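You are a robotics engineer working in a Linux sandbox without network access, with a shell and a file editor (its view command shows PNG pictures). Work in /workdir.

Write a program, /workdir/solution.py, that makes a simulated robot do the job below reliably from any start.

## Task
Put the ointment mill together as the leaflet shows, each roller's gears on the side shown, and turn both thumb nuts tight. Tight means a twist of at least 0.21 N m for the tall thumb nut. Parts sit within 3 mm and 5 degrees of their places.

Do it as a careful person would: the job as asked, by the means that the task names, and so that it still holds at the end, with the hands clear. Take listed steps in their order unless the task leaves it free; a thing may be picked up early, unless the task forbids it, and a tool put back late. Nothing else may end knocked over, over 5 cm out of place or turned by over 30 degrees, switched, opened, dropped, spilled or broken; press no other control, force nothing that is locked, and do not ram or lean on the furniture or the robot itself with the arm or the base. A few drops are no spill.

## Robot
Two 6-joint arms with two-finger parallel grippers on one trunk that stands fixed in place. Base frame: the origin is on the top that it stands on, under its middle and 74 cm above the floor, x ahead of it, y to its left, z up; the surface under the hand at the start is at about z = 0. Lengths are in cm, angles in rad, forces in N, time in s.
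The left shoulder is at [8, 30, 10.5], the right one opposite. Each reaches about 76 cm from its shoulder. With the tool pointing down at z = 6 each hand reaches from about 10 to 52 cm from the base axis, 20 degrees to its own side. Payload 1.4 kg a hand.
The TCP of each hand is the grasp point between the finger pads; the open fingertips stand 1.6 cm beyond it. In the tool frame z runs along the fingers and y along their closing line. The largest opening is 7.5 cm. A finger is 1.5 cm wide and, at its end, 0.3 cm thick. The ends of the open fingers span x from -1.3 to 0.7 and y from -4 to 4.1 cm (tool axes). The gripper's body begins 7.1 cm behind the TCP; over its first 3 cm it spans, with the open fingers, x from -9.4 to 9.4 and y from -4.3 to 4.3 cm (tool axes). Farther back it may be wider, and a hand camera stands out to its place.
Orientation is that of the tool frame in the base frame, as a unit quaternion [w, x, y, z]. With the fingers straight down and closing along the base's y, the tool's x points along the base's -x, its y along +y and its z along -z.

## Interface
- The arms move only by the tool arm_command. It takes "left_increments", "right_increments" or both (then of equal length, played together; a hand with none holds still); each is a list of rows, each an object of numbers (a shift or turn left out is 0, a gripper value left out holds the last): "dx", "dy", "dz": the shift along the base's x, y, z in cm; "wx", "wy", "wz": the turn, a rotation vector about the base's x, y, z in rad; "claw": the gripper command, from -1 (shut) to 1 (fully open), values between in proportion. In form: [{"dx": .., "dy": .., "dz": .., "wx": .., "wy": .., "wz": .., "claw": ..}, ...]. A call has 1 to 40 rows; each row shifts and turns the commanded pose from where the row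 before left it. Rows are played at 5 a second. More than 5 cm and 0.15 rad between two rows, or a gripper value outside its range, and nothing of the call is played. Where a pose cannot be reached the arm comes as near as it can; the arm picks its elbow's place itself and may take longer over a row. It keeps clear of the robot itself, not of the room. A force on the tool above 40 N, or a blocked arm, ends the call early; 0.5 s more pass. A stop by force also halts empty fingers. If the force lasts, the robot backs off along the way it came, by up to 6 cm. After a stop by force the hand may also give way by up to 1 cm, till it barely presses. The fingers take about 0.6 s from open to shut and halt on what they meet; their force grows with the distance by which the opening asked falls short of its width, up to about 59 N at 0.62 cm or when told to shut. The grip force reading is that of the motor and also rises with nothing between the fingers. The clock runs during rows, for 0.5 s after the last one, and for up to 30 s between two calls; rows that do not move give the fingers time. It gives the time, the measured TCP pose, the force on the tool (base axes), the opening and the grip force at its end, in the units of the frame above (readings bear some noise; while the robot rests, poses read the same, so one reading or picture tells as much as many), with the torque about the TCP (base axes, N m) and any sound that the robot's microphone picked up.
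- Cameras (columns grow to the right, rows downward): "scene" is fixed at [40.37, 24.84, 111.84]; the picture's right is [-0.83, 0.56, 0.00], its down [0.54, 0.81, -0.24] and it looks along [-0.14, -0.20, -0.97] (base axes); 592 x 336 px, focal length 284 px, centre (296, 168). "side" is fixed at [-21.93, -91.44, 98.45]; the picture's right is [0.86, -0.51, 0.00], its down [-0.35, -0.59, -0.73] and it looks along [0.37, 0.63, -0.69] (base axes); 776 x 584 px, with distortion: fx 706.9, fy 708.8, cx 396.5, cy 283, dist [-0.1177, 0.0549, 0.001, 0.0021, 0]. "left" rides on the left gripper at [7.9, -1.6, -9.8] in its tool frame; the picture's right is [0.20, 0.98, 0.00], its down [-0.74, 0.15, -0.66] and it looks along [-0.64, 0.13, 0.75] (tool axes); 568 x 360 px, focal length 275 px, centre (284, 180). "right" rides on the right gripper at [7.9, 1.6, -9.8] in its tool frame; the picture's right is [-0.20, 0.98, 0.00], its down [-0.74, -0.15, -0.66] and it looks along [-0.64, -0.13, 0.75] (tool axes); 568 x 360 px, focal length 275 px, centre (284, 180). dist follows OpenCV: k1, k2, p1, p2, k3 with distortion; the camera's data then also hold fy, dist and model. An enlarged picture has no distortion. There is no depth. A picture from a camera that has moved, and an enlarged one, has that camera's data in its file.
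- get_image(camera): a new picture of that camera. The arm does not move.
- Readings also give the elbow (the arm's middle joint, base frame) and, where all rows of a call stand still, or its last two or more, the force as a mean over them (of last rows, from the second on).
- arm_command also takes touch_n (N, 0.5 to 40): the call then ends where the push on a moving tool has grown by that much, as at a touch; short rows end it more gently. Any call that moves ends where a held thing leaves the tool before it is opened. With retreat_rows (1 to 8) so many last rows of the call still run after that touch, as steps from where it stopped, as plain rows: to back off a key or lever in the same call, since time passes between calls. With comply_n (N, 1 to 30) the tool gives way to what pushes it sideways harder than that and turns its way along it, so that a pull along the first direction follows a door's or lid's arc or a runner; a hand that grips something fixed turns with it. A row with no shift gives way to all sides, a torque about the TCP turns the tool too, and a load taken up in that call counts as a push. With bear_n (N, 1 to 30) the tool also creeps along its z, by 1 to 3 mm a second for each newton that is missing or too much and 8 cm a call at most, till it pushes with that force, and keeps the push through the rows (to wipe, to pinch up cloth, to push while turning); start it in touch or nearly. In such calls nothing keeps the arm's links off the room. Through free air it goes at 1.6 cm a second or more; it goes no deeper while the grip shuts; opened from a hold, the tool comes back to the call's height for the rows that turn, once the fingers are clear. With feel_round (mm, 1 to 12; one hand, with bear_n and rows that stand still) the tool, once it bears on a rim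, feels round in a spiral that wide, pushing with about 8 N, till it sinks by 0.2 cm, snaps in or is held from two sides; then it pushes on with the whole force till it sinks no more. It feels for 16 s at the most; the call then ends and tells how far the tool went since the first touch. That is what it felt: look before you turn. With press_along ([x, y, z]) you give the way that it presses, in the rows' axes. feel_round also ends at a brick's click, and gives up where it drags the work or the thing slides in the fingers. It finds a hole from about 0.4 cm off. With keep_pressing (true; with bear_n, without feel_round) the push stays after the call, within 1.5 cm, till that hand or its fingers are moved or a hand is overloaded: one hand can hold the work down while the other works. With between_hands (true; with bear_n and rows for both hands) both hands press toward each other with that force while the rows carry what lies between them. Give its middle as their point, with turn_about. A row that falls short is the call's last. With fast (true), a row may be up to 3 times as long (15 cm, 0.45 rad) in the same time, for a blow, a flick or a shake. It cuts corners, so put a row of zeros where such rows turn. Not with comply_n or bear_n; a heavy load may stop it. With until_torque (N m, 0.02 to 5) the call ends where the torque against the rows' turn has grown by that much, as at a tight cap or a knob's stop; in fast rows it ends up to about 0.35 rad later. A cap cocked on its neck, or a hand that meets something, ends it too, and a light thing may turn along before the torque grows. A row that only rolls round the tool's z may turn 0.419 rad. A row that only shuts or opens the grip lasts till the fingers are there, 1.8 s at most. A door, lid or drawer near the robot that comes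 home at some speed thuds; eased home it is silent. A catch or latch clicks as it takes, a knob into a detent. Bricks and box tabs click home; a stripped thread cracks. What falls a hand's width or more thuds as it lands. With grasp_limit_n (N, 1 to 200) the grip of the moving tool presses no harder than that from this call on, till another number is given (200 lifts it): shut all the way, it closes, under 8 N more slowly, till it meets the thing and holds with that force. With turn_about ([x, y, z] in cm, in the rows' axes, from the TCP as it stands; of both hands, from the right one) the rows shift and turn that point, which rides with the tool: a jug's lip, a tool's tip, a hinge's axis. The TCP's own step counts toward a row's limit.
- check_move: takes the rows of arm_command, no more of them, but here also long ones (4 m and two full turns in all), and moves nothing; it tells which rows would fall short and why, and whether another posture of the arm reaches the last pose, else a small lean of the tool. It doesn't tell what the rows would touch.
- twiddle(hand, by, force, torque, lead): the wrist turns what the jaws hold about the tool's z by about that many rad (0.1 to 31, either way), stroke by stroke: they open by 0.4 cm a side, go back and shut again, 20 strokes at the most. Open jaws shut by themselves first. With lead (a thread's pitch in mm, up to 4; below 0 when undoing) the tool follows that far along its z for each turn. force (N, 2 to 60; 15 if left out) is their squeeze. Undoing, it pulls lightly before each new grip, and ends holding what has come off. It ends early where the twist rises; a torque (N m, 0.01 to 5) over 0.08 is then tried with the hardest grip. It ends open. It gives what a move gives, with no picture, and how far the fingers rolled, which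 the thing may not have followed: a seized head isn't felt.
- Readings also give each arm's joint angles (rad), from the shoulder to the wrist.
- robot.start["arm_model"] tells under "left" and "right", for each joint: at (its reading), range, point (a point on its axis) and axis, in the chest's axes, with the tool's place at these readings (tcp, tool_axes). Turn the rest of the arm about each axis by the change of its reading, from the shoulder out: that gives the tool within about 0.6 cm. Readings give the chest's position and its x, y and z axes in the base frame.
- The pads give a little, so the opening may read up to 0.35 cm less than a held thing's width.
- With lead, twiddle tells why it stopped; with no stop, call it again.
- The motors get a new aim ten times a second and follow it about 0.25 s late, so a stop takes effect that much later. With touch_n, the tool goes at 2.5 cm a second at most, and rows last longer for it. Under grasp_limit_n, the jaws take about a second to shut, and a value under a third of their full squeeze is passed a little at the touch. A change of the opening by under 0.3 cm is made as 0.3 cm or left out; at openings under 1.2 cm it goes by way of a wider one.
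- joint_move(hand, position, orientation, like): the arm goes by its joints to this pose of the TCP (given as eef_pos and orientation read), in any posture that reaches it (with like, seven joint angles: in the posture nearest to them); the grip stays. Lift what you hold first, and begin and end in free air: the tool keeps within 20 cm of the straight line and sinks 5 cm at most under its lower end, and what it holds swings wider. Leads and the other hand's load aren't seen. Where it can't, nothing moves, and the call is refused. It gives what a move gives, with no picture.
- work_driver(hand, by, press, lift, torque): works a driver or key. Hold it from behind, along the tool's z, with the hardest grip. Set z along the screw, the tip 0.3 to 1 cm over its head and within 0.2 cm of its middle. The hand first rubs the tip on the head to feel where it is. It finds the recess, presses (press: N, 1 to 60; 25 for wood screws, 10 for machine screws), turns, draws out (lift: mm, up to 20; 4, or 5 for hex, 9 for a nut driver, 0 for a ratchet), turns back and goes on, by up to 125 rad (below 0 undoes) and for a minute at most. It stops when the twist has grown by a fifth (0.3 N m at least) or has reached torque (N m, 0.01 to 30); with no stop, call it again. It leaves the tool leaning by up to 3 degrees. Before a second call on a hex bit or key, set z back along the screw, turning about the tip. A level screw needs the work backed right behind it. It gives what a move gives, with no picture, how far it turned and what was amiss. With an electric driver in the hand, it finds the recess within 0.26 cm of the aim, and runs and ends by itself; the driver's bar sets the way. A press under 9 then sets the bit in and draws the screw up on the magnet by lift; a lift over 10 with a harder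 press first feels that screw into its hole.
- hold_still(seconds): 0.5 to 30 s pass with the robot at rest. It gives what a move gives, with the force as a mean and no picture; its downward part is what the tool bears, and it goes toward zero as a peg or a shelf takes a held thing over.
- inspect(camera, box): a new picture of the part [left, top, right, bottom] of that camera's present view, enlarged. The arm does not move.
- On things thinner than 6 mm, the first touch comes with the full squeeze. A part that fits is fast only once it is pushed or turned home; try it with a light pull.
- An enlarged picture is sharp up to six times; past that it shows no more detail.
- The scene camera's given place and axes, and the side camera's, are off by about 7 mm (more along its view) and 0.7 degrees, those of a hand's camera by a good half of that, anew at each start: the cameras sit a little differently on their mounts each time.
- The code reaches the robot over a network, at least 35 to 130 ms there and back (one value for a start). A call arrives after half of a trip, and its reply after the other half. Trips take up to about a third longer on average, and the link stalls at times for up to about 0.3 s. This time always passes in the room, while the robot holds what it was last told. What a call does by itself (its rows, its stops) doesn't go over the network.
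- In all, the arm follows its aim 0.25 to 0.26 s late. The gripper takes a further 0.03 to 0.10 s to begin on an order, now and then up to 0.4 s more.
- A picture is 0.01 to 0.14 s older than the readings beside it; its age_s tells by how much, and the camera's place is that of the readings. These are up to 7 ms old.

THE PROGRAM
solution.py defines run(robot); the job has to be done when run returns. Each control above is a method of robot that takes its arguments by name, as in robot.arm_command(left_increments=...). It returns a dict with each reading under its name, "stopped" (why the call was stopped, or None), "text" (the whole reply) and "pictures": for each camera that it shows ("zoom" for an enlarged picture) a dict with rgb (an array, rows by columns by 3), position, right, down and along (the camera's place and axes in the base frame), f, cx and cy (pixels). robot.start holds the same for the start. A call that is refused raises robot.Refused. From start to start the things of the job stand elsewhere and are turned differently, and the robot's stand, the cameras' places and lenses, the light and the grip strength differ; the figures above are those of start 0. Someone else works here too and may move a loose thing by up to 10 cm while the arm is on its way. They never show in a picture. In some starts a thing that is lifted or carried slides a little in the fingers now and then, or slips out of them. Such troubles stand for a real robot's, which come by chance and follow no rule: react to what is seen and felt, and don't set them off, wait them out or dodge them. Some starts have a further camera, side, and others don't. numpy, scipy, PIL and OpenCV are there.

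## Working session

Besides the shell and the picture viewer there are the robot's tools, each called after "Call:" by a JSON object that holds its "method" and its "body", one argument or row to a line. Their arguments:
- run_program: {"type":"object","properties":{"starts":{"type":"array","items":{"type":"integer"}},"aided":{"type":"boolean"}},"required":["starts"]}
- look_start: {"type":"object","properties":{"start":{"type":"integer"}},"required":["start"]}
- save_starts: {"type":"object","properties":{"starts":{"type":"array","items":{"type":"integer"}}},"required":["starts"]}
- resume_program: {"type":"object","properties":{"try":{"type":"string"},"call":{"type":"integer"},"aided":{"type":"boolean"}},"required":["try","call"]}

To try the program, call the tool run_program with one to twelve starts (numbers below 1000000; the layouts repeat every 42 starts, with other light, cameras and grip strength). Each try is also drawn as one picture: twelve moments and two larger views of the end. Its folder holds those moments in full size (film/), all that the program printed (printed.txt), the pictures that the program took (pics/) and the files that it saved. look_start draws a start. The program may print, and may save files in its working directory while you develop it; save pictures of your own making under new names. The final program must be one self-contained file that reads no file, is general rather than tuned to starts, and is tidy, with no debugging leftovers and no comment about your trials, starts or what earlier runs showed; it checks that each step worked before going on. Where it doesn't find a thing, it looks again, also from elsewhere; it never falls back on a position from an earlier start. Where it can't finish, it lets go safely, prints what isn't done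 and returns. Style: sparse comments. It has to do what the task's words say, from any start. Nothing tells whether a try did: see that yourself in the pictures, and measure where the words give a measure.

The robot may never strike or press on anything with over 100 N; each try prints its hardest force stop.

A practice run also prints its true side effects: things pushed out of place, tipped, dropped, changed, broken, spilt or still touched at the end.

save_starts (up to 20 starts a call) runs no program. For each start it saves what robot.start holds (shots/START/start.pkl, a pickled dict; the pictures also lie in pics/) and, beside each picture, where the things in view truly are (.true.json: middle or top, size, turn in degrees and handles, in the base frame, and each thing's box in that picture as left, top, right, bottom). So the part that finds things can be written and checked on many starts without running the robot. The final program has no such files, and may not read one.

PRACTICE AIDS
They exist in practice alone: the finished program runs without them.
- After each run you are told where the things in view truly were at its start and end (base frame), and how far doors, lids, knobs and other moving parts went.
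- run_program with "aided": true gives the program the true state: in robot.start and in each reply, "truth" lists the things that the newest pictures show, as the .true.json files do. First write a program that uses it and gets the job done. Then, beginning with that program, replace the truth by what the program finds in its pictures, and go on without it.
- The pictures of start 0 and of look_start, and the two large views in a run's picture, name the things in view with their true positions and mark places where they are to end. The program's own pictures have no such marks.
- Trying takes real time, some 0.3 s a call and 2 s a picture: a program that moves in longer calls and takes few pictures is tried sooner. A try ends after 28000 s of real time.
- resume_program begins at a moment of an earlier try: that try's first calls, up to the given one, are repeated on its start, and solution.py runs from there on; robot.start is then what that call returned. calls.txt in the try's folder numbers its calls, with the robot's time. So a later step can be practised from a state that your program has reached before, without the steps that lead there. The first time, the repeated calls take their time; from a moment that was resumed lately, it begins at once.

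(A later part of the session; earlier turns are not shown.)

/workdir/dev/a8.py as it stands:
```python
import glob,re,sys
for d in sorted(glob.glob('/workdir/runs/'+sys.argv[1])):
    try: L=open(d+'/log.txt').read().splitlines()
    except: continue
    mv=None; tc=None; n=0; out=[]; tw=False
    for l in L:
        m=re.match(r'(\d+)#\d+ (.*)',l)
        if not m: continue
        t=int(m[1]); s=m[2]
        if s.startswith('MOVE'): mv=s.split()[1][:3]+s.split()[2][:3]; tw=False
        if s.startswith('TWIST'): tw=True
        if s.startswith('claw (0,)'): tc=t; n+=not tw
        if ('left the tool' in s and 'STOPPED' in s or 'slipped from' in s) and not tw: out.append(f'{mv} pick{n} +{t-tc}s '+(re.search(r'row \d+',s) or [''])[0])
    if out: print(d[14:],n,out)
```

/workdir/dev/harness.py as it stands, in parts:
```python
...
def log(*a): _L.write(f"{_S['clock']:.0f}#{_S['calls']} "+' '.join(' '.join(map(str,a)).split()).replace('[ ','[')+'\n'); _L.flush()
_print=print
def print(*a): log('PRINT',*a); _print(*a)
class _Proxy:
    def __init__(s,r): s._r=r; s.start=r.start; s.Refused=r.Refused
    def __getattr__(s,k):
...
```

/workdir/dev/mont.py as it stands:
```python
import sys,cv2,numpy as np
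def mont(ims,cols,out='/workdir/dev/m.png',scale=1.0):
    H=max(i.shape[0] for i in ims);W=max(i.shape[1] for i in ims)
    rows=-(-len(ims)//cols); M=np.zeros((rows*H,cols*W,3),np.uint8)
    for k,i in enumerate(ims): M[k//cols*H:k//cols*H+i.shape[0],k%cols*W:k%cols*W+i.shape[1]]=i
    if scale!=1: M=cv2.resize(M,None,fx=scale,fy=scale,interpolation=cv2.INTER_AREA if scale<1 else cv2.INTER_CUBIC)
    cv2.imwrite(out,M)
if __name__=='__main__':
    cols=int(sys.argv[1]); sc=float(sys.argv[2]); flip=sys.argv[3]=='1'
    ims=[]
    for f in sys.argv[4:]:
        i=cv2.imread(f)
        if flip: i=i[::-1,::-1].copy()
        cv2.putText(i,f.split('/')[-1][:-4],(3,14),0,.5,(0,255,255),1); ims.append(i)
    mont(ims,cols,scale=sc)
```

Call:
{"method": "run_program", "body": {
  "starts": [157,158,159,160,161,162,163,165,166,167],
  "aided": true
}}

```text
start 157: the program ran to its end; ended at 1608 s after 714 calls; force stops 0; side effects: none; picture: runs/028_start157/film.png
truly, at the start (base frame, cm): drip pan middle [16.8, -1.3, 0.9], turned 96.0 degrees; outlet chute middle [62.2, -11.1, 3.3], turned 26.0 degrees; feed hopper middle [35.6, -21.6, 1.9], turned 168.0 degrees; bearing bar middle [23.0, -12.3, 1.8], turned 64.0 degrees; bearing bar middle [34.2, -38.4, 1.8], turned 85.0 degrees; red geared roller middle [29.9, 43.3, 3.9], turned -8.0 degrees; yellow geared roller middle [30.0, 50.9, 3.9], turned -8.0 degrees; green geared roller middle [28.0, 36.0, 3.9], turned -8.0 degrees; tall thumb nut middle [42.6, 55.0, 1.5], turned -174.0 degrees; tall thumb nut middle [32.6, 65.6, 1.5], turned -103.0 degrees; roller draining rack middle [29.3, 45.8, 2.3], turned -8.0 degrees; batch label box middle [69.9, -43.0, 2.5], turned -102.0 degrees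; ointment mill frame middle [30.4, 15.0, 7.2], turned -90.0 degrees; leaflet middle [56.9, 26.6, 13.3], turned -88.0 degrees
truly, at the end (base frame, cm): drip pan middle [32.8, 14.9, 3.9], turned 89.0 degrees; outlet chute middle [62.2, -11.1, 3.3], turned 26.0 degrees; feed hopper middle [44.7, 24.4, 2.2], turned -85.0 degrees; bearing bar middle [32.9, 8.7, 10.9], turned -90.0 degrees; bearing bar middle [32.9, 21.3, 10.9], turned -90.0 degrees; red geared roller middle [37.1, 14.0, 8.5], turned -90.0 degrees; yellow geared roller middle [32.9, 14.9, 8.5], turned -90.0 degrees; green geared roller middle [28.8, 14.9, 8.5], turned -90.0 degrees; tall thumb nut middle [42.6, 55.0, 1.5], turned -174.0 degrees; tall thumb nut middle [32.6, 65.6, 1.5], turned -103.0 degrees; ointment mill frame middle [30.4, 15.0, 7.2], turned -90.0 degrees; leaflet middle [57.5, 26.8, 13.3], turned -87.0 degrees; roller draining rack middle [29.3, 45.8, 2.3], turned -8.0 degrees
"the {kind.name} is not where it was seen")
<run_path>.Trouble: the hopper is not where it was seen

start 158: the program ran to its end; ended at 2040 s after 928 calls; force stops 0; side effects: none; picture: runs/028_start158/film.png
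truly, at the start (base frame, cm): drip pan middle [24.8, -19.5, 0.9], turned -97.0 degrees; outlet chute middle [48.4, -1.4, 3.3], turned 72.0 degrees; feed hopper middle [19.6, -35.9, 1.9], turned 73.0 degrees; bearing bar middle [39.3, -21.2, 1.8], turned -33.0 degrees; bearing bar middle [44.3, -43.8, 1.8], turned -73.0 degrees; red geared roller middle [43.4, 27.7, 3.9], turned 5.0 degrees; yellow geared roller middle [41.8, 35.1, 3.9], turned 5.0 degrees; green geared roller middle [43.2, 20.2, 3.9], turned 5.0 degrees; tall thumb nut middle [20.7, 40.2, 1.5], turned 79.0 degrees; tall thumb nut middle [27.8, 21.7, 1.5], turned 0.0 degrees; roller draining rack middle [42.3, 30.1, 2.3], turned 5.0 degrees; ointment mill frame middle [30.4, 5.0, 7.2], turned -90.0 degrees; leaflet middle [65.2, 5.3, 13.3], turned -89.0 degrees; batch label box middle [69.9, -53.0, 2.5], turned -102.0 degrees
truly, at the end (base frame, cm): drip pan middle [32.5, 5.1, 3.9], turned -89.0 degrees; outlet chute middle [23.6, 5.1, 6.3], turned -90.0 degrees; feed hopper middle [35.1, 4.9, 12.6], turned -90.0 degrees; bearing bar middle [33.0, -1.3, 10.9], turned -90.0 degrees; bearing bar middle [32.9, 11.3, 10.9], turned -90.0 degrees; red geared roller middle [37.1, 4.2, 8.5], turned -90.0 degrees; yellow geared roller middle [32.9, 5.1, 8.5], turned -90.0 degrees; green geared roller middle [28.7, 5.0, 8.5], turned -90.0 degrees; tall thumb nut middle [35.0, 11.2, 15.2], turned 158.0 degrees; tall thumb nut middle [35.0, -1.3, 15.2], turned -126.0 degrees; ointment mill frame middle [30.4, 5.0, 7.2], turned -90.0 degrees; roller draining rack middle [42.2, 30.1, 2.3], turned 5.0 degrees; leaflet middle [65.2, 5.3, 13.3], turned -89.0 degrees

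start 159: the program ran to its end; ended at 1798 s after 787 calls; force stops 0; side effects: none; picture: runs/028_start159/film.png
truly, at the start (base frame, cm): drip pan middle [26.2, -6.4, 0.9], turned -91.0 degrees; outlet chute middle [41.9, -13.4, 3.3], turned -145.0 degrees; feed hopper middle [29.1, -26.5, 1.9], turned -95.0 degrees; bearing bar middle [11.4, -11.4, 1.8], turned -65.0 degrees; bearing bar middle [59.6, -17.7, 1.8], turned 110.0 degrees; red geared roller middle [30.6, 38.8, 3.9], turned 2.0 degrees; yellow geared roller middle [29.4, 46.2, 3.9], turned 2.0 degrees; green geared roller middle [30.0, 31.2, 3.9], turned 2.0 degrees; tall thumb nut middle [56.7, 59.4, 1.5], turned 47.0 degrees; tall thumb nut middle [38.9, 58.5, 1.5], turned -154.0 degrees; roller draining rack middle [29.6, 41.2, 2.3], turned 2.0 degrees; batch label box middle [64.9, -43.0, 2.5], turned -102.0 degrees; ointment mill frame middle [25.4, 15.0, 7.2], turned -90.0 degrees
truly, at the end (base frame, cm): drip pan middle [27.8, 15.0, 3.9], turned -89.0 degrees; outlet chute middle [6.6, 8.3, 2.3], turned -66.0 degrees; feed hopper middle [29.9, 15.0, 12.6], turned -90.0 degrees; bearing bar middle [27.9, 21.3, 10.9], turned -90.0 degrees; bearing bar middle [27.9, 8.7, 10.9], turned -90.0 degrees; red geared roller middle [32.1, 14.0, 8.5], turned -90.0 degrees; yellow geared roller middle [28.0, 15.0, 8.5], turned -90.0 degrees; green geared roller middle [23.6, 15.0, 8.5], turned -90.0 degrees; tall thumb nut middle [30.0, 8.8, 15.2], turned -20.0 degrees; tall thumb nut middle [30.0, 21.3, 15.2], turned 157.0 degrees; ointment mill frame middle [25.4, 15.0, 7.2], turned -90.0 degrees; roller draining rack middle [29.6, 41.2, 2.3], turned 2.0 degrees
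f"the {kind.name} is not where it was seen")
<run_path>.Trouble: the chute is not where it was seen

start 160: the program ran to its end; ended at 2470 s after 1102 calls; force stops 0; side effects: none; picture: runs/028_start160/film.png
truly, at the start (base frame, cm): drip pan middle [14.7, -2.5, 0.9], turned 170.0 degrees; outlet chute middle [40.4, -8.0, 3.3], turned 4.0 degrees; feed hopper middle [27.6, -24.3, 1.9], turned 126.0 degrees; bearing bar middle [37.3, -21.2, 1.8], turned 175.0 degrees; bearing bar middle [47.9, -25.7, 1.8], turned -91.0 degrees; red geared roller middle [37.0, 37.4, 3.9], turned 17.0 degrees; yellow geared roller middle [33.9, 44.3, 3.9], turned 17.0 degrees; green geared roller middle [38.4, 29.9, 3.9], turned 17.0 degrees; tall thumb nut middle [13.8, 52.9, 1.5], turned 108.0 degrees; tall thumb nut middle [22.7, 57.3, 1.5], turned -32.0 degrees; roller draining rack middle [35.4, 39.4, 2.3], turned 17.0 degrees; ointment mill frame middle [30.4, 15.0, 7.2], turned -90.0 degrees; leaflet middle [64.0, 14.3, 13.3], turned -92.0 degrees; batch label box middle [69.9, -43.0, 2.5], turned -102.0 degrees
truly, at the end (base frame, cm): drip pan middle [32.9, 15.2, 3.9], turned 90.0 degrees; outlet chute middle [40.6, -7.9, 3.3], turned 6.0 degrees; feed hopper middle [27.6, -24.3, 1.9], turned 126.0 degrees; bearing bar middle [22.1, -6.5, 1.8], turned -158.0 degrees; bearing bar middle [33.0, 21.3, 10.9], turned -91.0 degrees; red geared roller middle [37.2, 14.0, 8.5], turned -90.0 degrees; yellow geared roller middle [32.9, 15.0, 8.5], turned -89.0 degrees; green geared roller middle [28.7, 15.1, 8.5], turned -90.0 degrees; tall thumb nut middle [13.8, 52.9, 1.5], turned 108.0 degrees; tall thumb nut middle [22.7, 57.3,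 1.5], turned -32.0 degrees; ointment mill frame middle [30.4, 15.0, 7.2], turned -90.0 degrees
{kind.name} is not where it was seen")
<run_path>.Trouble: the bearing bar is not where it was seen

start 161: the program ran to its end; ended at 1944 s after 888 calls; force stops 0; side effects: none; picture: runs/028_start161/film.png
truly, at the start (base frame, cm): drip pan middle [28.8, -3.5, 0.9], turned 151.0 degrees; outlet chute middle [44.6, -13.0, 3.3], turned 110.0 degrees; feed hopper middle [24.7, -23.0, 1.9], turned -173.0 degrees; bearing bar middle [42.4, -34.2, 1.8], turned 154.0 degrees; bearing bar middle [27.4, -33.4, 1.8], turned -39.0 degrees; red geared roller middle [42.8, 43.7, 3.9], turned 16.0 degrees; yellow geared roller middle [39.9, 50.7, 3.9], turned 16.0 degrees; green geared roller middle [43.9, 36.2, 3.9], turned 16.0 degrees; tall thumb nut middle [45.9, 17.6, 1.5], turned -121.0 degrees; tall thumb nut middle [23.8, 42.6, 1.5], turned 69.0 degrees; roller draining rack middle [41.3, 45.8, 2.3], turned 16.0 degrees; batch label box middle [69.9, -43.0, 2.5], turned -102.0 degrees; ointment mill frame middle [30.4, 15.0, 7.2], turned -90.0 degrees
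truly, at the end (base frame, cm): drip pan middle [32.8, 14.8, 3.9], turned 91.0 degrees; outlet chute middle [23.6, 15.0, 6.3], turned -90.0 degrees; feed hopper middle [35.0, 15.1, 12.6], turned 90.0 degrees; bearing bar middle [32.9, 8.7, 10.9], turned -90.0 degrees; bearing bar middle [32.9, 21.3, 10.9], turned -90.0 degrees; red geared roller middle [37.0, 14.2, 8.5], turned -90.0 degrees; yellow geared roller middle [32.9, 15.1, 8.5], turned -90.0 degrees; green geared roller middle [28.7, 14.9, 8.5], turned -90.0 degrees; tall thumb nut middle [35.0, 21.3, 15.2], turned -49.0 degrees; tall thumb nut middle [36.9, 8.5, 14.0], turned 90.0 degrees; ointment mill frame middle [30.4, 15.0, 7.2], turned -90.0 degrees; roller draining rack middle [41.3, 45.8, 2.3], turned 16.0 degrees; leaflet middle [66.3, 15.0, 13.3], turned -90.0 degrees

start 162: the program ran to its end; ended at 2587 s after 1273 calls; force stops 0; side effects: none; picture: runs/028_start162/film.png
truly, at the start (base frame, cm): drip pan middle [55.9, -18.8, 0.9], turned 169.0 degrees; outlet chute middle [41.3, -5.4, 3.3], turned -100.0 degrees; feed hopper middle [36.7, -39.4, 1.9], turned 110.0 degrees; bearing bar middle [26.1, -17.1, 1.8], turned -120.0 degrees; bearing bar middle [50.5, -36.9, 1.8], turned -39.0 degrees; red geared roller middle [26.4, 35.4, 3.9], turned 29.0 degrees; yellow geared roller middle [21.9, 41.5, 3.9], turned 29.0 degrees; green geared roller middle [29.2, 28.4, 3.9], turned 29.0 degrees; tall thumb nut middle [42.8, 23.5, 1.5], turned 1.0 degrees; tall thumb nut middle [33.5, 62.9, 1.5], turned -157.0 degrees; roller draining rack middle [24.4, 37.1, 2.3], turned 29.0 degrees; ointment mill frame middle [25.4, 10.0, 7.2], turned -90.0 degrees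; leaflet middle [60.4, 11.2, 13.3], turned -88.0 degrees; batch label box middle [64.9, -48.0, 2.5], turned -102.0 degrees
truly, at the end (base frame, cm): drip pan middle [27.9, 9.8, 3.9], turned 90.0 degrees; outlet chute middle [41.3, -5.4, 3.3], turned -100.0 degrees; feed hopper middle [30.0, 10.0, 13.3], turned -90.0 degrees; bearing bar middle [27.9, 3.7, 10.9], turned -90.0 degrees; bearing bar middle [27.9, 16.2, 10.9], turned -90.0 degrees; red geared roller middle [32.1, 9.0, 8.5], turned -90.0 degrees; yellow geared roller middle [27.8, 9.9, 8.5], turned -90.0 degrees; green geared roller middle [23.7, 10.0, 8.5], turned -90.0 degrees; tall thumb nut middle [30.0, 16.2, 15.2], turned -87.0 degrees; tall thumb nut middle [30.1, 30.9, 1.8], turned 124.0 degrees; leaflet middle [60.4, 11.2, 13.3], turned -88.0 degrees; roller draining rack middle [24.3, 37.2, 2.3], turned 29.0 degrees; ointment mill frame middle [25.4, 10.0, 7.2], turned -90.0 degrees
 raise Trouble(f"no {seat.kind.name} is to be seen")
<run_path>.Trouble: no thumb nut is to be seen

start 163: the program ran to its end; ended at 747 s after 278 calls; force stops 0; side effects: none; picture: runs/028_start163/film.png
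truly, at the start (base frame, cm): drip pan middle [22.3, -8.8, 0.9], turned 97.0 degrees; outlet chute middle [42.7, -11.5, 3.3], turned -94.0 degrees; feed hopper middle [24.6, -23.5, 1.9], turned 48.0 degrees; bearing bar middle [27.6, 0.1, 1.8], turned 83.0 degrees; bearing bar middle [61.3, -24.3, 1.8], turned -155.0 degrees; red geared roller middle [38.9, 45.1, 3.9], turned -24.0 degrees; yellow geared roller middle [41.0, 52.4, 3.9], turned -24.0 degrees; green geared roller middle [35.0, 38.6, 3.9], turned -24.0 degrees; tall thumb nut middle [22.9, 41.0, 1.5], turned 147.0 degrees; tall thumb nut middle [43.1, 28.9, 1.5], turned -145.0 degrees; roller draining rack middle [39.0, 47.7, 2.3], turned -24.0 degrees; batch label box middle [69.9, -43.0, 2.5], turned -102.0 degrees; ointment mill frame middle [30.4, 15.0, 7.2], turned -90.0 degrees; leaflet middle [61.6, 5.7, 13.3], turned -93.0 degrees
truly, at the end (base frame, cm): drip pan middle [32.8, 14.9, 3.9], turned 89.0 degrees; outlet chute middle [42.7, -11.5, 3.3], turned -94.0 degrees; feed hopper middle [24.6, -23.5, 1.9], turned 48.0 degrees; bearing bar middle [27.6, 0.1, 1.8], turned 83.0 degrees; bearing bar middle [61.3, -24.3, 1.8], turned -155.0 degrees; red geared roller middle [51.5, 10.9, 2.9], turned -94.0 degrees; yellow geared roller middle [41.1, 52.4, 3.9], turned -24.0 degrees; green geared roller middle [35.0, 38.7, 3.9], turned -24.0 degrees; tall thumb nut middle [22.9, 41.0, 1.5], turned 147.0 degrees; tall thumb nut middle [43.1, 28.9, 1.5], turned -145.0 degrees; roller draining rack middle [39.0, 47.8, 2.3], turned -24.0 degrees; leaflet middle [62.8, 5.6, 13.3], turned -93.0 degrees; ointment mill frame middle [30.4, 15.0, 7.2], turned -90.0 degrees
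raise Trouble(f"no {seat.kind.name} is to be seen")
<run_path>.Trouble: no red roller is to be seen

start 165: the program ran to its end; ended at 1954 s after 912 calls; force stops 0; side effects: none; picture: runs/028_start165/film.png
truly, at the start (base frame, cm): drip pan middle [23.7, -10.9, 0.9], turned -47.0 degrees; outlet chute middle [59.0, -15.2, 3.3], turned 142.0 degrees; feed hopper middle [24.1, -34.0, 1.9], turned 79.0 degrees; bearing bar middle [39.9, -13.3, 1.8], turned -163.0 degrees; bearing bar middle [46.6, -33.5, 1.8], turned -46.0 degrees; red geared roller middle [34.0, 36.5, 3.9], turned 0.0 degrees; yellow geared roller middle [33.1, 44.0, 3.9], turned 0.0 degrees; green geared roller middle [33.1, 29.0, 3.9], turned 0.0 degrees; tall thumb nut middle [46.4, 30.3, 1.5], turned -106.0 degrees; tall thumb nut middle [20.8, 53.2, 1.5], turned 41.0 degrees; roller draining rack middle [33.1, 38.9, 2.3], turned 0.0 degrees; ointment mill frame middle [30.4, 15.0, 7.2], turned -90.0 degrees; leaflet middle [64.9, 15.5, 13.3], turned -92.0 degrees; batch label box middle [69.9, -43.0, 2.5], turned -102.0 degrees
truly, at the end (base frame, cm): drip pan middle [32.9, 14.8, 3.9], turned -90.0 degrees; outlet chute middle [23.5, 15.1, 6.3], turned -90.0 degrees; feed hopper middle [35.0, 14.9, 12.6], turned 90.0 degrees; bearing bar middle [32.9, 8.7, 10.9], turned -90.0 degrees; bearing bar middle [32.9, 21.3, 10.9], turned -91.0 degrees; red geared roller middle [37.2, 14.0, 8.5], turned -90.0 degrees; yellow geared roller middle [32.9, 14.9, 8.5], turned -90.0 degrees; green geared roller middle [28.8, 14.9, 8.5], turned -90.0 degrees; tall thumb nut middle [35.0, 8.7, 15.2], turned -22.0 degrees; tall thumb nut middle [35.0, 21.2,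 15.2], turned -32.0 degrees; ointment mill frame middle [30.4, 15.0, 7.2], turned -90.0 degrees; roller draining rack middle [33.1, 38.9, 2.3], turned 0.0 degrees; leaflet middle [64.9, 15.5, 13.3], turned -92.0 degrees

start 166: the program ran to its end; ended at 1652 s after 760 calls; force stops 0; side effects: none; picture: runs/028_start166/film.png
truly, at the start (base frame, cm): drip pan middle [18.2, -20.1, 0.9], turned -8.0 degrees; outlet chute middle [41.9, -9.2, 3.3], turned -119.0 degrees; feed hopper middle [38.7, -36.0, 1.9], turned 52.0 degrees; bearing bar middle [59.2, -20.8, 1.8], turned -34.0 degrees; bearing bar middle [27.8, -1.7, 1.8], turned 115.0 degrees; red geared roller middle [41.8, 41.2, 3.9], turned -4.0 degrees; yellow geared roller middle [41.4, 48.7, 3.9], turned -4.0 degrees; green geared roller middle [40.4, 33.8, 3.9], turned -4.0 degrees; tall thumb nut middle [44.8, 65.9, 1.5], turned -41.0 degrees; tall thumb nut middle [27.0, 33.9, 1.5], turned -12.0 degrees; roller draining rack middle [41.0, 43.7, 2.3], turned -4.0 degrees; ointment mill frame middle [30.4, 15.0, 7.2], turned -90.0 degrees; leaflet middle [62.8, 10.0, 13.3], turned -87.0 degrees; batch label box middle [69.9, -43.0, 2.5], turned -102.0 degrees
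truly, at the end (base frame, cm): drip pan middle [32.9, 14.8, 3.9], turned 90.0 degrees; outlet chute middle [10.8, 14.4, 2.3], turned -73.0 degrees; feed hopper middle [35.1, 15.1, 12.6], turned -90.0 degrees; bearing bar middle [32.9, 8.8, 10.9], turned -90.0 degrees; bearing bar middle [32.9, 21.3, 10.9], turned -91.0 degrees; red geared roller middle [37.2, 14.2, 8.5], turned -90.0 degrees; yellow geared roller middle [33.0, 15.0, 8.5], turned -90.0 degrees; green geared roller middle [28.6, 15.0, 8.5], turned -90.0 degrees; tall thumb nut middle [35.0, 8.8, 15.2], turned -121.0 degrees; tall thumb nut middle [35.0, 21.3, 15.2], turned -33.0 degrees; ointment mill frame middle [30.4, 15.0, 7.2], turned -90.0 degrees; roller draining rack middle [41.0, 43.8, 2.3], turned -4.0 degrees
f"the {kind.name} is not where it was seen")
<run_path>.Trouble: the chute is not where it was seen

start 167: the program ran to its end; ended at 856 s after 316 calls; force stops 0; side effects: none; picture: runs/028_start167/film.png
truly, at the start (base frame, cm): drip pan middle [23.1, -25.6, 0.9], turned 112.0 degrees; outlet chute middle [47.2, -19.8, 3.3], turned 16.0 degrees; feed hopper middle [43.4, -38.0, 1.9], turned -104.0 degrees; bearing bar middle [31.8, -49.1, 1.8], turned -32.0 degrees; bearing bar middle [63.3, -38.7, 1.8], turned 39.0 degrees; red geared roller middle [33.5, 19.9, 3.9], turned 24.0 degrees; yellow geared roller middle [29.6, 26.3, 3.9], turned 24.0 degrees; green geared roller middle [35.7, 12.7, 3.9], turned 24.0 degrees; tall thumb nut middle [43.5, 44.9, 1.5], turned 176.0 degrees; tall thumb nut middle [49.6, 21.3, 1.5], turned -58.0 degrees; roller draining rack middle [31.7, 21.7, 2.3], turned 24.0 degrees; ointment mill frame middle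 [30.4, -5.0, 7.2], turned -90.0 degrees; leaflet middle [66.3, -5.0, 13.3], turned -90.0 degrees; cream base tub middle [69.9, 55.0, 7.0], turned -78.0 degrees
truly, at the end (base frame, cm): drip pan middle [32.7, -4.9, 3.9], turned -88.0 degrees; outlet chute middle [47.2, -19.8, 3.3], turned 16.0 degrees; feed hopper middle [43.4, -38.0, 1.9], turned -104.0 degrees; bearing bar middle [31.8, -49.1, 1.8], turned -32.0 degrees; bearing bar middle [63.3, -38.7, 1.8], turned 39.0 degrees; red geared roller middle [54.9, 0.0, 2.9], turned -91.0 degrees; yellow geared roller middle [29.6, 26.3, 3.9], turned 24.0 degrees; green geared roller middle [35.7, 12.7, 3.9], turned 24.0 degrees; tall thumb nut middle [43.5, 44.9, 1.5], turned 176.0 degrees; tall thumb nut middle [49.6, 21.3, 1.5], turned -58.0 degrees; ointment mill frame middle [30.4, -5.0, 7.2], turned -90.0 degrees; leaflet middle [67.2, -5.0, 13.3], turned -89.0 degrees; roller draining rack middle [31.7, 21.7, 2.3], turned 24.0 degrees
raise Trouble(f"no {seat.kind.name} is to be seen")
<run_path>.Trouble: no red roller is to be seen
```

```bash
cd /workdir; cat > hs <<'E'
#!/bin/bash
for d in /workdir/runs/$(printf %03d $1)_start${2:-*}; do echo -n "${d##*start}: "; grep -E " DROP |HUNT|TROUBLE|STOPPED|EXC|CHECK .* False" $d/log.txt | grep -v "on purpose" | sed -E 's/#[0-9]* / /; s/TROUBLE (the )?//; s/ looks.*//; s/ myaw.*//; s/ yaw -?[0-9]+//; s/bearing |thumb | roller|drip //g; s/is not where it was seen/nw/; s/is to be seen//; s/mine-true //; s/TRUE //; s/ [0-9]+s tilt/ t/; s/tilt /t/; s/^[0-9]+ //' | cut -c1-${W:-75} | uniq -c | sed 's/^ *1 //; s/^ *\([0-9]*\) /\1x /' | head -${N:-14} | tr '\n' ';'; echo; done
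E
chmod +x hs; N=12 ./hs 28
```

```text
157: DROP red;no hand can bring the red from where it lies;HUNT 39 red True t 11 [15.8 -5.6 2.9] t157 [0. -0.1 0. ];DROP bar;DROP hopper;HUNT 127 hopper False t 12 [14.3 9.4 2.2] t90 [-7.5 -9.6 14.8];no hopper ;HUNT 134 hopper False t 12 [14.3 9.4 2.2] t90 [-7.5 -9.6 14.8];no hopper ;HUNT 141 hopper False t 12 [14.3 9.4 2.2] t90 [-7.5 -9.6 14.8];no hopper ;HUNT 148 hopper True t 7 [14.3 9.4 2.2] t90 [-11. -8.8 11.1];
158: DROP bar;HUNT 74 bar True t 88 [1.9 1.3 11.2] t90 [-0.1 -0. -0.1];DROP bar;HUNT 101 bar True t 88 [1.4 -2.8 11.2] t88 [0. 0.1 -0.1];no hand can bring the bar from where it lies;HUNT 108 bar True t 96 [1.4 -2.8 11.2] t88 [0. -0.2 -0.1];no hand can bring the bar from where it lies;HUNT 115 bar True t 88 [1.4 -2.8 11.2] t88 [-0.1 -0.1 1.4];DROP hopper;HUNT 147 hopper True t 7 [1.6 0.2 13.5] t7 [-0. -0.1 0. ];DROP nut;
159: DROP yellow;HUNT 49 yellow True t 5 [2.1 1.7 13.7] t38 [-0.1 -0.1 -0.1];DROP bar;HUNT 112 bar True t 179 [2.8 -1.8 12.3] t180 [0.1 0. -0.1];DROP hopper;HUNT 137 hopper True t 8 [5.5 0. 13.5] t7 [-0.1 0.2 0.1];DROP chute;chute nw;HUNT 179 chute False t 1 [-18.8 -6.7 2.3] t132 [10. 5.4 8.2];chute nw;HUNT 181 chute False t 1 [-18.8 -6.7 2.3] t132 [10. 5.4 8.2];chute nw;
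160: DROP red;no hand can bring the red from where it lies;HUNT 43 red True t 6 [8. -0.8 12.6] t5 [0. 0.1 0.1];green nw;2x bar nw;STOPPED stopped in row 7 (right hand): the held thing left the tool; the co;right arm stopped: stopped in row 7 (right hand): the held thing left the t;HUNT 109 bar True t 88 [18. -38.9 0.7] t90 [0.5 0.1 -0.4];DROP bar;HUNT 140 bar True t 87 [3.3 -1.1 11.2] t90 [0.1 0.1 -0.1];STOPPED stopped in row 9 (left hand): the held thing left the tool; the com;left arm stopped: stopped in row 9 (left hand): the held thing left the too;
161: DROP green;HUNT 61 green False t 47 [1.9 -0.1 12.5] t58 [-0.7 -0.1 5.2];no green ;HUNT 68 green True t 15 [1.9 -0.1 12.5] t58 [-0.1 0.1 0.2];DROP bar;DROP hopper;HUNT 141 hopper True t 8 [6.4 0.2 13.5] t7 [0. -0. 0.];DROP nut;nut nw;HUNT 181 nut True t 72 [3.1 -19.7 1.2] t69 [-0.2 -0.1 -0.4];
162: DROP red;red nw;HUNT 45 red True t 8 [6.2 -0.9 11.6] t32 [-0. 0.1 0.1];DROP bar;HUNT 109 bar True t 1 [2.5 -7.1 12.8] t4 [-0. 0. 0.];DROP hopper;8x CHECK hopper False;hopper does not stay in its place;STOPPED stopped in row 9 (left hand): the held thing left the tool; the com;left arm stopped: stopped in row 9 (left hand): the held thing left the too;HUNT 248 hopper True t 1 [4.7 0. 13.3] t180 [-0.1 0.2 0.1];DROP nut;
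163: DROP red;HUNT 37 red False t 17 [20.9 -4.1 2.9] t141 [-9.3 0.2 13.9];no red ;HUNT 43 red True t 5 [20.9 -4.1 2.9] t141 [-0.8 0.7 1.8];fingers missed the red;HUNT 53 red False t 19 [21.1 -4.1 2.9] t135 [-1.3 3.2 1.7];no red ;HUNT 56 red False t 19 [21.1 -4.1 2.9] t135 [-1.3 3.2 1.7];no red ;EXC ['run:1884', 'main:1910', 'persist:1904', '_exc:1852', 'bring:1582'] <r;
165: STOPPED stopped in row 7 (right hand): the held thing left the tool; the co;right arm stopped: stopped in row 7 (right hand): the held thing left the t;DROP bar;HUNT 93 bar True t 70 [0.4 2.4 11. ] t69 [-0.1 -0. -0. ];DROP bar;HUNT 120 bar True t 71 [0.3 -3. 11. ] t69 [0.1 -0. -0.2];fingers missed the bar;HUNT 129 bar True t 86 [1.3 -3. 11.2] t85 [0. 0. -0.2];no hand can bring the bar from where it lies;HUNT 135 bar True t 85 [1.3 -3. 11.2] t85 [-0. 0. 0.];DROP hopper;HUNT 166 hopper True t 17 [4.8 -1.8 13.5] t16 [0. 0.1 0. ];
166: DROP pan;HUNT 24 pan True t 7 [-3.4 0. 4.4] t4 [0. 0.1 0. ];DROP bar;DROP hopper;HUNT 121 hopper True t 16 [0.2 -1.7 13.5] t16 [-0.1 0. 0.2];DROP chute;chute nw;HUNT 172 chute False t 0 [-19.6 -0.6 2.3] t132 [9.4 0.9 8.2];chute nw;HUNT 175 chute False t 0 [-19.6 -0.6 2.3] t132 [9.4 0.9 8.2];chute nw;HUNT 178 chute False t 0 [-19.6 -0.6 2.3] t132 [9.4 0.9 8.2];
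167: DROP red;HUNT 44 red False t 16 [24.5 5. 2.9] t20 [-13.3 -6.6 14.5];no red ;HUNT 51 red False t 16 [24.5 5. 2.9] t20 [-13.3 -6.6 14.5];no red ;HUNT 58 red False t 16 [24.5 5. 2.9] t20 [-13.3 -6.6 14.5];no red ;HUNT 65 red False t 16 [24.5 5. 2.9] t20 [-13.3 -6.6 14.5];no red ;EXC ['run:1884', 'main:1910', 'persist:1904', '_exc:1852', 'bring:1582'] <r;
```

```bash
cd /workdir; python3 dev/a8.py '028*'; W=115 ./lg 28 161 "HUNT 181" "grips|FRAMEFIT|route|follow|claw \(np|identify|trim|fit v.* frame" | ./fl | grep -v "fit v.*nut q[6-9]" | head -22; echo; N=40 ./hs 28 160 | cut -c560-1500
```

```text
028_start160 16 ['beabar pick7 +2s row 7', 'beabar pick14 +7s row 9']
028_start162 27 ['hoplef pick23 +2s row 9']
028_start165 26 ['dripan pick1 +6s row 7']
1714 HUNT 181 thumb nut True 11s tilt 72 TRUE [3.1 -19.7 1.2] yaw 160 tilt 69 
1714 MOVE thumb nut left grip [0.6 0. 3.1] [-0.64 -0. -0.77] from [34.2 -5.8 0.4] tilt 72 to [35.3 9. 13.7] 1.0
1766 claw (0,) 2.83 [-0. 0. 0.01]
1769 load [3.81 -21.21 5.59] TRUE [3.1 -19.9 5.8] yaw 160 tilt 69 
1778 fit v189 ? q70 n427 [-0.11 -0.09 0.16] [-9 -5 -2]
1778 load [4.55 -6.33 16.57] TRUE [4.5 -6.2 18.2] yaw 34 tilt 8 
1781 fit v190 ? q74 n395 [-0.03 -0.03 -0. ] [-1 0 0]
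1781 load [4.54 -6.17 14.98] TRUE [4.5 -5.9 16.6] yaw 35 tilt 6 
1784 dip 1.38 [0.14 -0.2 -0.79]
1785 fit v191 ? q64 n409 [-0.02 -0.03 0.01] [3 0 -3]
1785 load [4.68 -6.21 14.21] TRUE [4.6 -6.1 15.9] yaw 34 tilt 7 
1794 jiggle [0.02 0.7 ] [0.14 -0.26 -0.04] [-6 0 0 3 9 10]
1795 fit v192 ? q68 n389 [-0.02 0.06 -0.01] [-4 -1 2]
1795 load [4.88 -6.5 14.17] TRUE [4.8 -6.3 15.8] yaw 34 tilt 8 
1804 jiggle [0.02 1.1 ] [0.21 0.05 -0.07] [6 0 0 21 -30 21]
1805 fit v193 ? q68 n392 [-0.04 0.04 -0.01] [-1 2 2]
1805 load [5.09 -6.52 14.12] TRUE [5. -6.3 15.8] yaw 35 tilt 7 
1807 dip -0.88 [-0.06 0.13 0.84]
1808 fit v194 ? q72 n410 [0.06 -0.07 0.07] [-2 -3 -3]
1808 load [5.06 -6.38 14.86] TRUE [4.9 -6.2 16.6] yaw 35 tilt 6 
1811 fit v195 ? q73 n370 [-0.03 -0.06 -0.02] [-2 -1 -2]
1811 load [4.53 -6.05 15.08] TRUE [4.4 -5.8 16.8] yaw 34 tilt 5 

HUNT 162 bar True t 79 [-12.6 -20.7 0.7] t90 [0.4 -0.2 0.2];bar does not go in;HUNT 233 bar True t 2 [-8.3 -21.5 1.8] t0 [0.6 -0.3 0.1];bar nw;HUNT 243 bar True t 1 [-8.3 -21.5 1.8] t0 [0.5 -0.5 -0.3];bar nw;EXC ['run:1884', 'main:1910', 'persist:1904', '_exc:1852', 'bring:1585', 'p;
```

```bash
cd /workdir; W=115 ./lg 28 161 "^181[2-9]#" "grips|FRAMEFIT|route|follow|claw \(np|identify|trim|fit v.* \? " | ./fl | grep -B7 -A3 "CHECK thumb"; echo; W=100 ./lg 28 160 "HUNT 162" "grips|FRAMEFIT|route|follow|claw \(np|identify|trim|fit v|jiggle" | ./fl | sed 's/grip.*from//' | sed -n '2,24p'; grep -B1 "not where" runs/028_start160/log.txt | grep fit | cut -c1-90
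```

```text
1865 jiggle [0.02 0.7 ] [0.12 -0.07 -0.06] [-3 0 0 8 3 0]
1866 fit v205 thumb nut q75 n41 p99 [0.01 0.01 -0. ] [2 -4 0]
1866 load [4.95 -6.26 13.84] TRUE [4.8 -6.1 15.8] yaw 33 tilt 3 
1875 jiggle [0.02 1.1 ] [0.14 -0.15 -0.05] [0 0 0 15 -38 5]
1876 fit v206 thumb nut q78 n40 p97 [-0.01 -0. 0. ] [1 -4 0]
1876 load [5.06 -6.48 13.93] TRUE [4.9 -6.3 15.8] yaw 33 tilt 3 
1882 fit v207 thumb nut q50 n58 p42 [-0.05 -0.04 -0.03] [-1 -10 1]
1882 CHECK thumb nut True looks 1 TRUE [6.5 -6.5 14. ] yaw 90 tilt 90 
1883 CHECKPOINT 9 cpu 420
1883 MOVE chute left grip [-0.2 -5.3 6. ] [0.46 0.37 -0.8 ] from [45.2 -12.4 -0. ] tilt 0 to [23.7 15.2 3. ] 1.
1891 fit v208 chute q85 n187 p96 [-0.2 0.03 -0.84] [20 9 -1]

1638 MOVE bearing bar right  [15.3 -5. 0.6] tilt 79 to [31.
1686 claw (0,) 3.6 [0.01 -0.03 0. ]
1689 load [-14.81 -20.41 5.23] TRUE [-12.7 -20.9 5.1] yaw 58 tilt 90 
1695 load [-5.16 -25.41 26.68] TRUE [-4.9 -24.1 27.7] yaw -148 tilt 47 
1695 MOVE bearing bar left  [24.7 -10. 26.7] tilt 47 to 
1717 claw (0,) 1.36 [-0.02 -0. -0.01]
1722 load [-5.02 -23.59 27.43] TRUE [-5. -23.8 27.3] yaw -146 tilt 46 
1739 load [2.68 -5.76 14.65] TRUE [1.5 -7.7 15.5] yaw -91 tilt 1 
1743 load [2.43 -6.22 12.71] TRUE [1.1 -8.2 13.5] yaw -91 tilt 0 
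1745 dip 1.54 [0.1 -0.09 -0.83]
1746 load [2.44 -6.19 11.8 ] TRUE [1.1 -8.2 12.6] yaw -91 tilt 2 
1756 load [1.94 -6.12 11.48] TRUE [0.6 -8.2 12.2] yaw -91 tilt 3 
1766 load [1.95 -6.17 11.45] TRUE [0.6 -8.3 12.2] yaw -90 tilt 3 
1768 dip -1.12 [-0.19 0.17 0.99]
1769 load [1.91 -6.12 12.68] TRUE [0.5 -8.2 13.3] yaw -90 tilt 1 
1773 load [2.44 -6.21 12.41] TRUE [1. -8.2 13. ] yaw -90 tilt 1 
1775 dip 1.22 [-0.33 -0.08 -0.66]
1776 load [1.99 -6.19 11.63] TRUE [0.6 -8.3 12.2] yaw -90 tilt 3 
1786 load [1.99 -6.19 11.63] TRUE [0.6 -8.3 12.2] yaw -90 tilt 4 
1796 load [1.99 -6.17 11.64] TRUE [0.6 -8.3 12.2] yaw -90 tilt 4 
1799 dip -0.93 [-0.13 0.12 0.68]
1800 load [1.93 -6.16 12.4 ] TRUE [0.6 -8.2 13. ] yaw -90 tilt 2 
1802 load [2.5 -6.33 12.59] TRUE [1.2 -8.4 13.1] yaw -89 tilt 2 
673#274 fit v71 green roller q54 n95 p60 [-1.84 1.67 -0.19] [0 1 24]
798#351 fit v92 bearing bar q62 n214 p1 [9.37 -5.08 0.96] [0 3 -109]
875#378 fit v96 bearing bar q45 n26 p7 [-4.44 10.01 -0.11] [0 1 -27]
2271#1037 fit v239 bearing bar q44 n171 p67 [0.45 0.03 0.55] [5 5 -23]
2470#1102 fit v251 bearing bar q48 n161 p82 [0.61 -0.12 0.15] [2 -7 2]
```

```bash
cd /workdir; awk '$1+0>1500 && $1+0<1750' runs/028_start160/log.txt | grep -E "FRAMEFIT|fit v[0-9]+ \? |STOPPED|HUNT" | ./fl | cut -c1-100 | uniq -f1 | tail -16; awk '$1+0>1696 && $1+0<1741' runs/028_start160/log.txt | grep -E "fit v.*bar" | ./fl;  awk '$1+0>2262 && $1+0<2272' runs/028_start160/log.txt | grep -E "fit v.*bar" | uniq -w 36| cut -c1-80; python3 dev/mont.py 2 0.7 0 runs/028_start160/v{239,071}.jpg
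```

```text
1558 STOPPED stopped in row 9 (left hand): the held thing left the tool; the commanded pose is now t
1574 FRAMEFIT [0.01 0.06 -0. 0. 0. -0.02] 0.7025416439986047
1574 FRAMEFIT [-0.01 -0.02 -0. 0. 0. 0. ] 0.7306047093190677
1589 FRAMEFIT [0.01 0.05 -0. 0. 0. -0.02] 0.6995618994443195
1589 FRAMEFIT [-0.01 -0.02 -0. 0. 0. 0. ] 0.7306311992819586
1606 FRAMEFIT [0.01 0.05 -0. 0. 0. -0.02] 0.6995434462163631
1606 FRAMEFIT [-0.01 -0.02 -0. 0. 0. 0. ] 0.7306058078666903
1617 FRAMEFIT [0.01 0.05 -0. 0. 0. -0.02] 0.6987174142433284
1617 FRAMEFIT [-0.01 -0.04 -0. 0. 0. 0. ] 0.7322864734600187
1638 fit v163 ? q80 n283 [0.4 0.93 0.55] [-3 4 6]
1638 HUNT 162 bearing bar True 10s tilt 79 TRUE [-12.6 -20.7 0.7] yaw -8 tilt 90 
1739 fit v173 ? q50 n439 [-0.35 -0.4 0.54] [11 -5 -1]
1743 fit v174 ? q46 n414 [-0.09 -0.19 -0.09] [3 3 12]
1746 fit v175 ? q44 n432 [0.04 -0.15 0.12] [2 2 1]
1707 fit v169 bearing bar q58 n86 p73 [1.69 -1.71 0.32] [0 -1 66]
1711 fit v170 bearing bar q76 n139 p48 [-0.17 0.74 0.43] [-8 -1 -3]
1715 fit v171 bearing bar q78 n147 p43 [0.18 0.09 0.03] [-3 1 -4]
1722 fit v172 bearing bar q80 n69 p70 [-0. 0. -0.03] [1 2 -1]
1739 fit v173 bearing bar q80 n69 p82 [-0.01 0. 0. ] [-2 1 -1]
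2267#1034 fit v238 bearing bar q41 n125 p97 [-0.67 -0.44 -0.01] [-1 3 2]
2267#1034 fit v238 bearing bar q54 n70 p81 [-1. -0.61 -0.05] [1 1 -10]
2271#1037 fit v239 bearing bar q46 n171 p83 [0.58 0.04 0.5 ] [5 5 3]
2271#1037 fit v239 bearing bar q44 n171 p67 [0.45 0.03 0.55] [5 5 -23]
```

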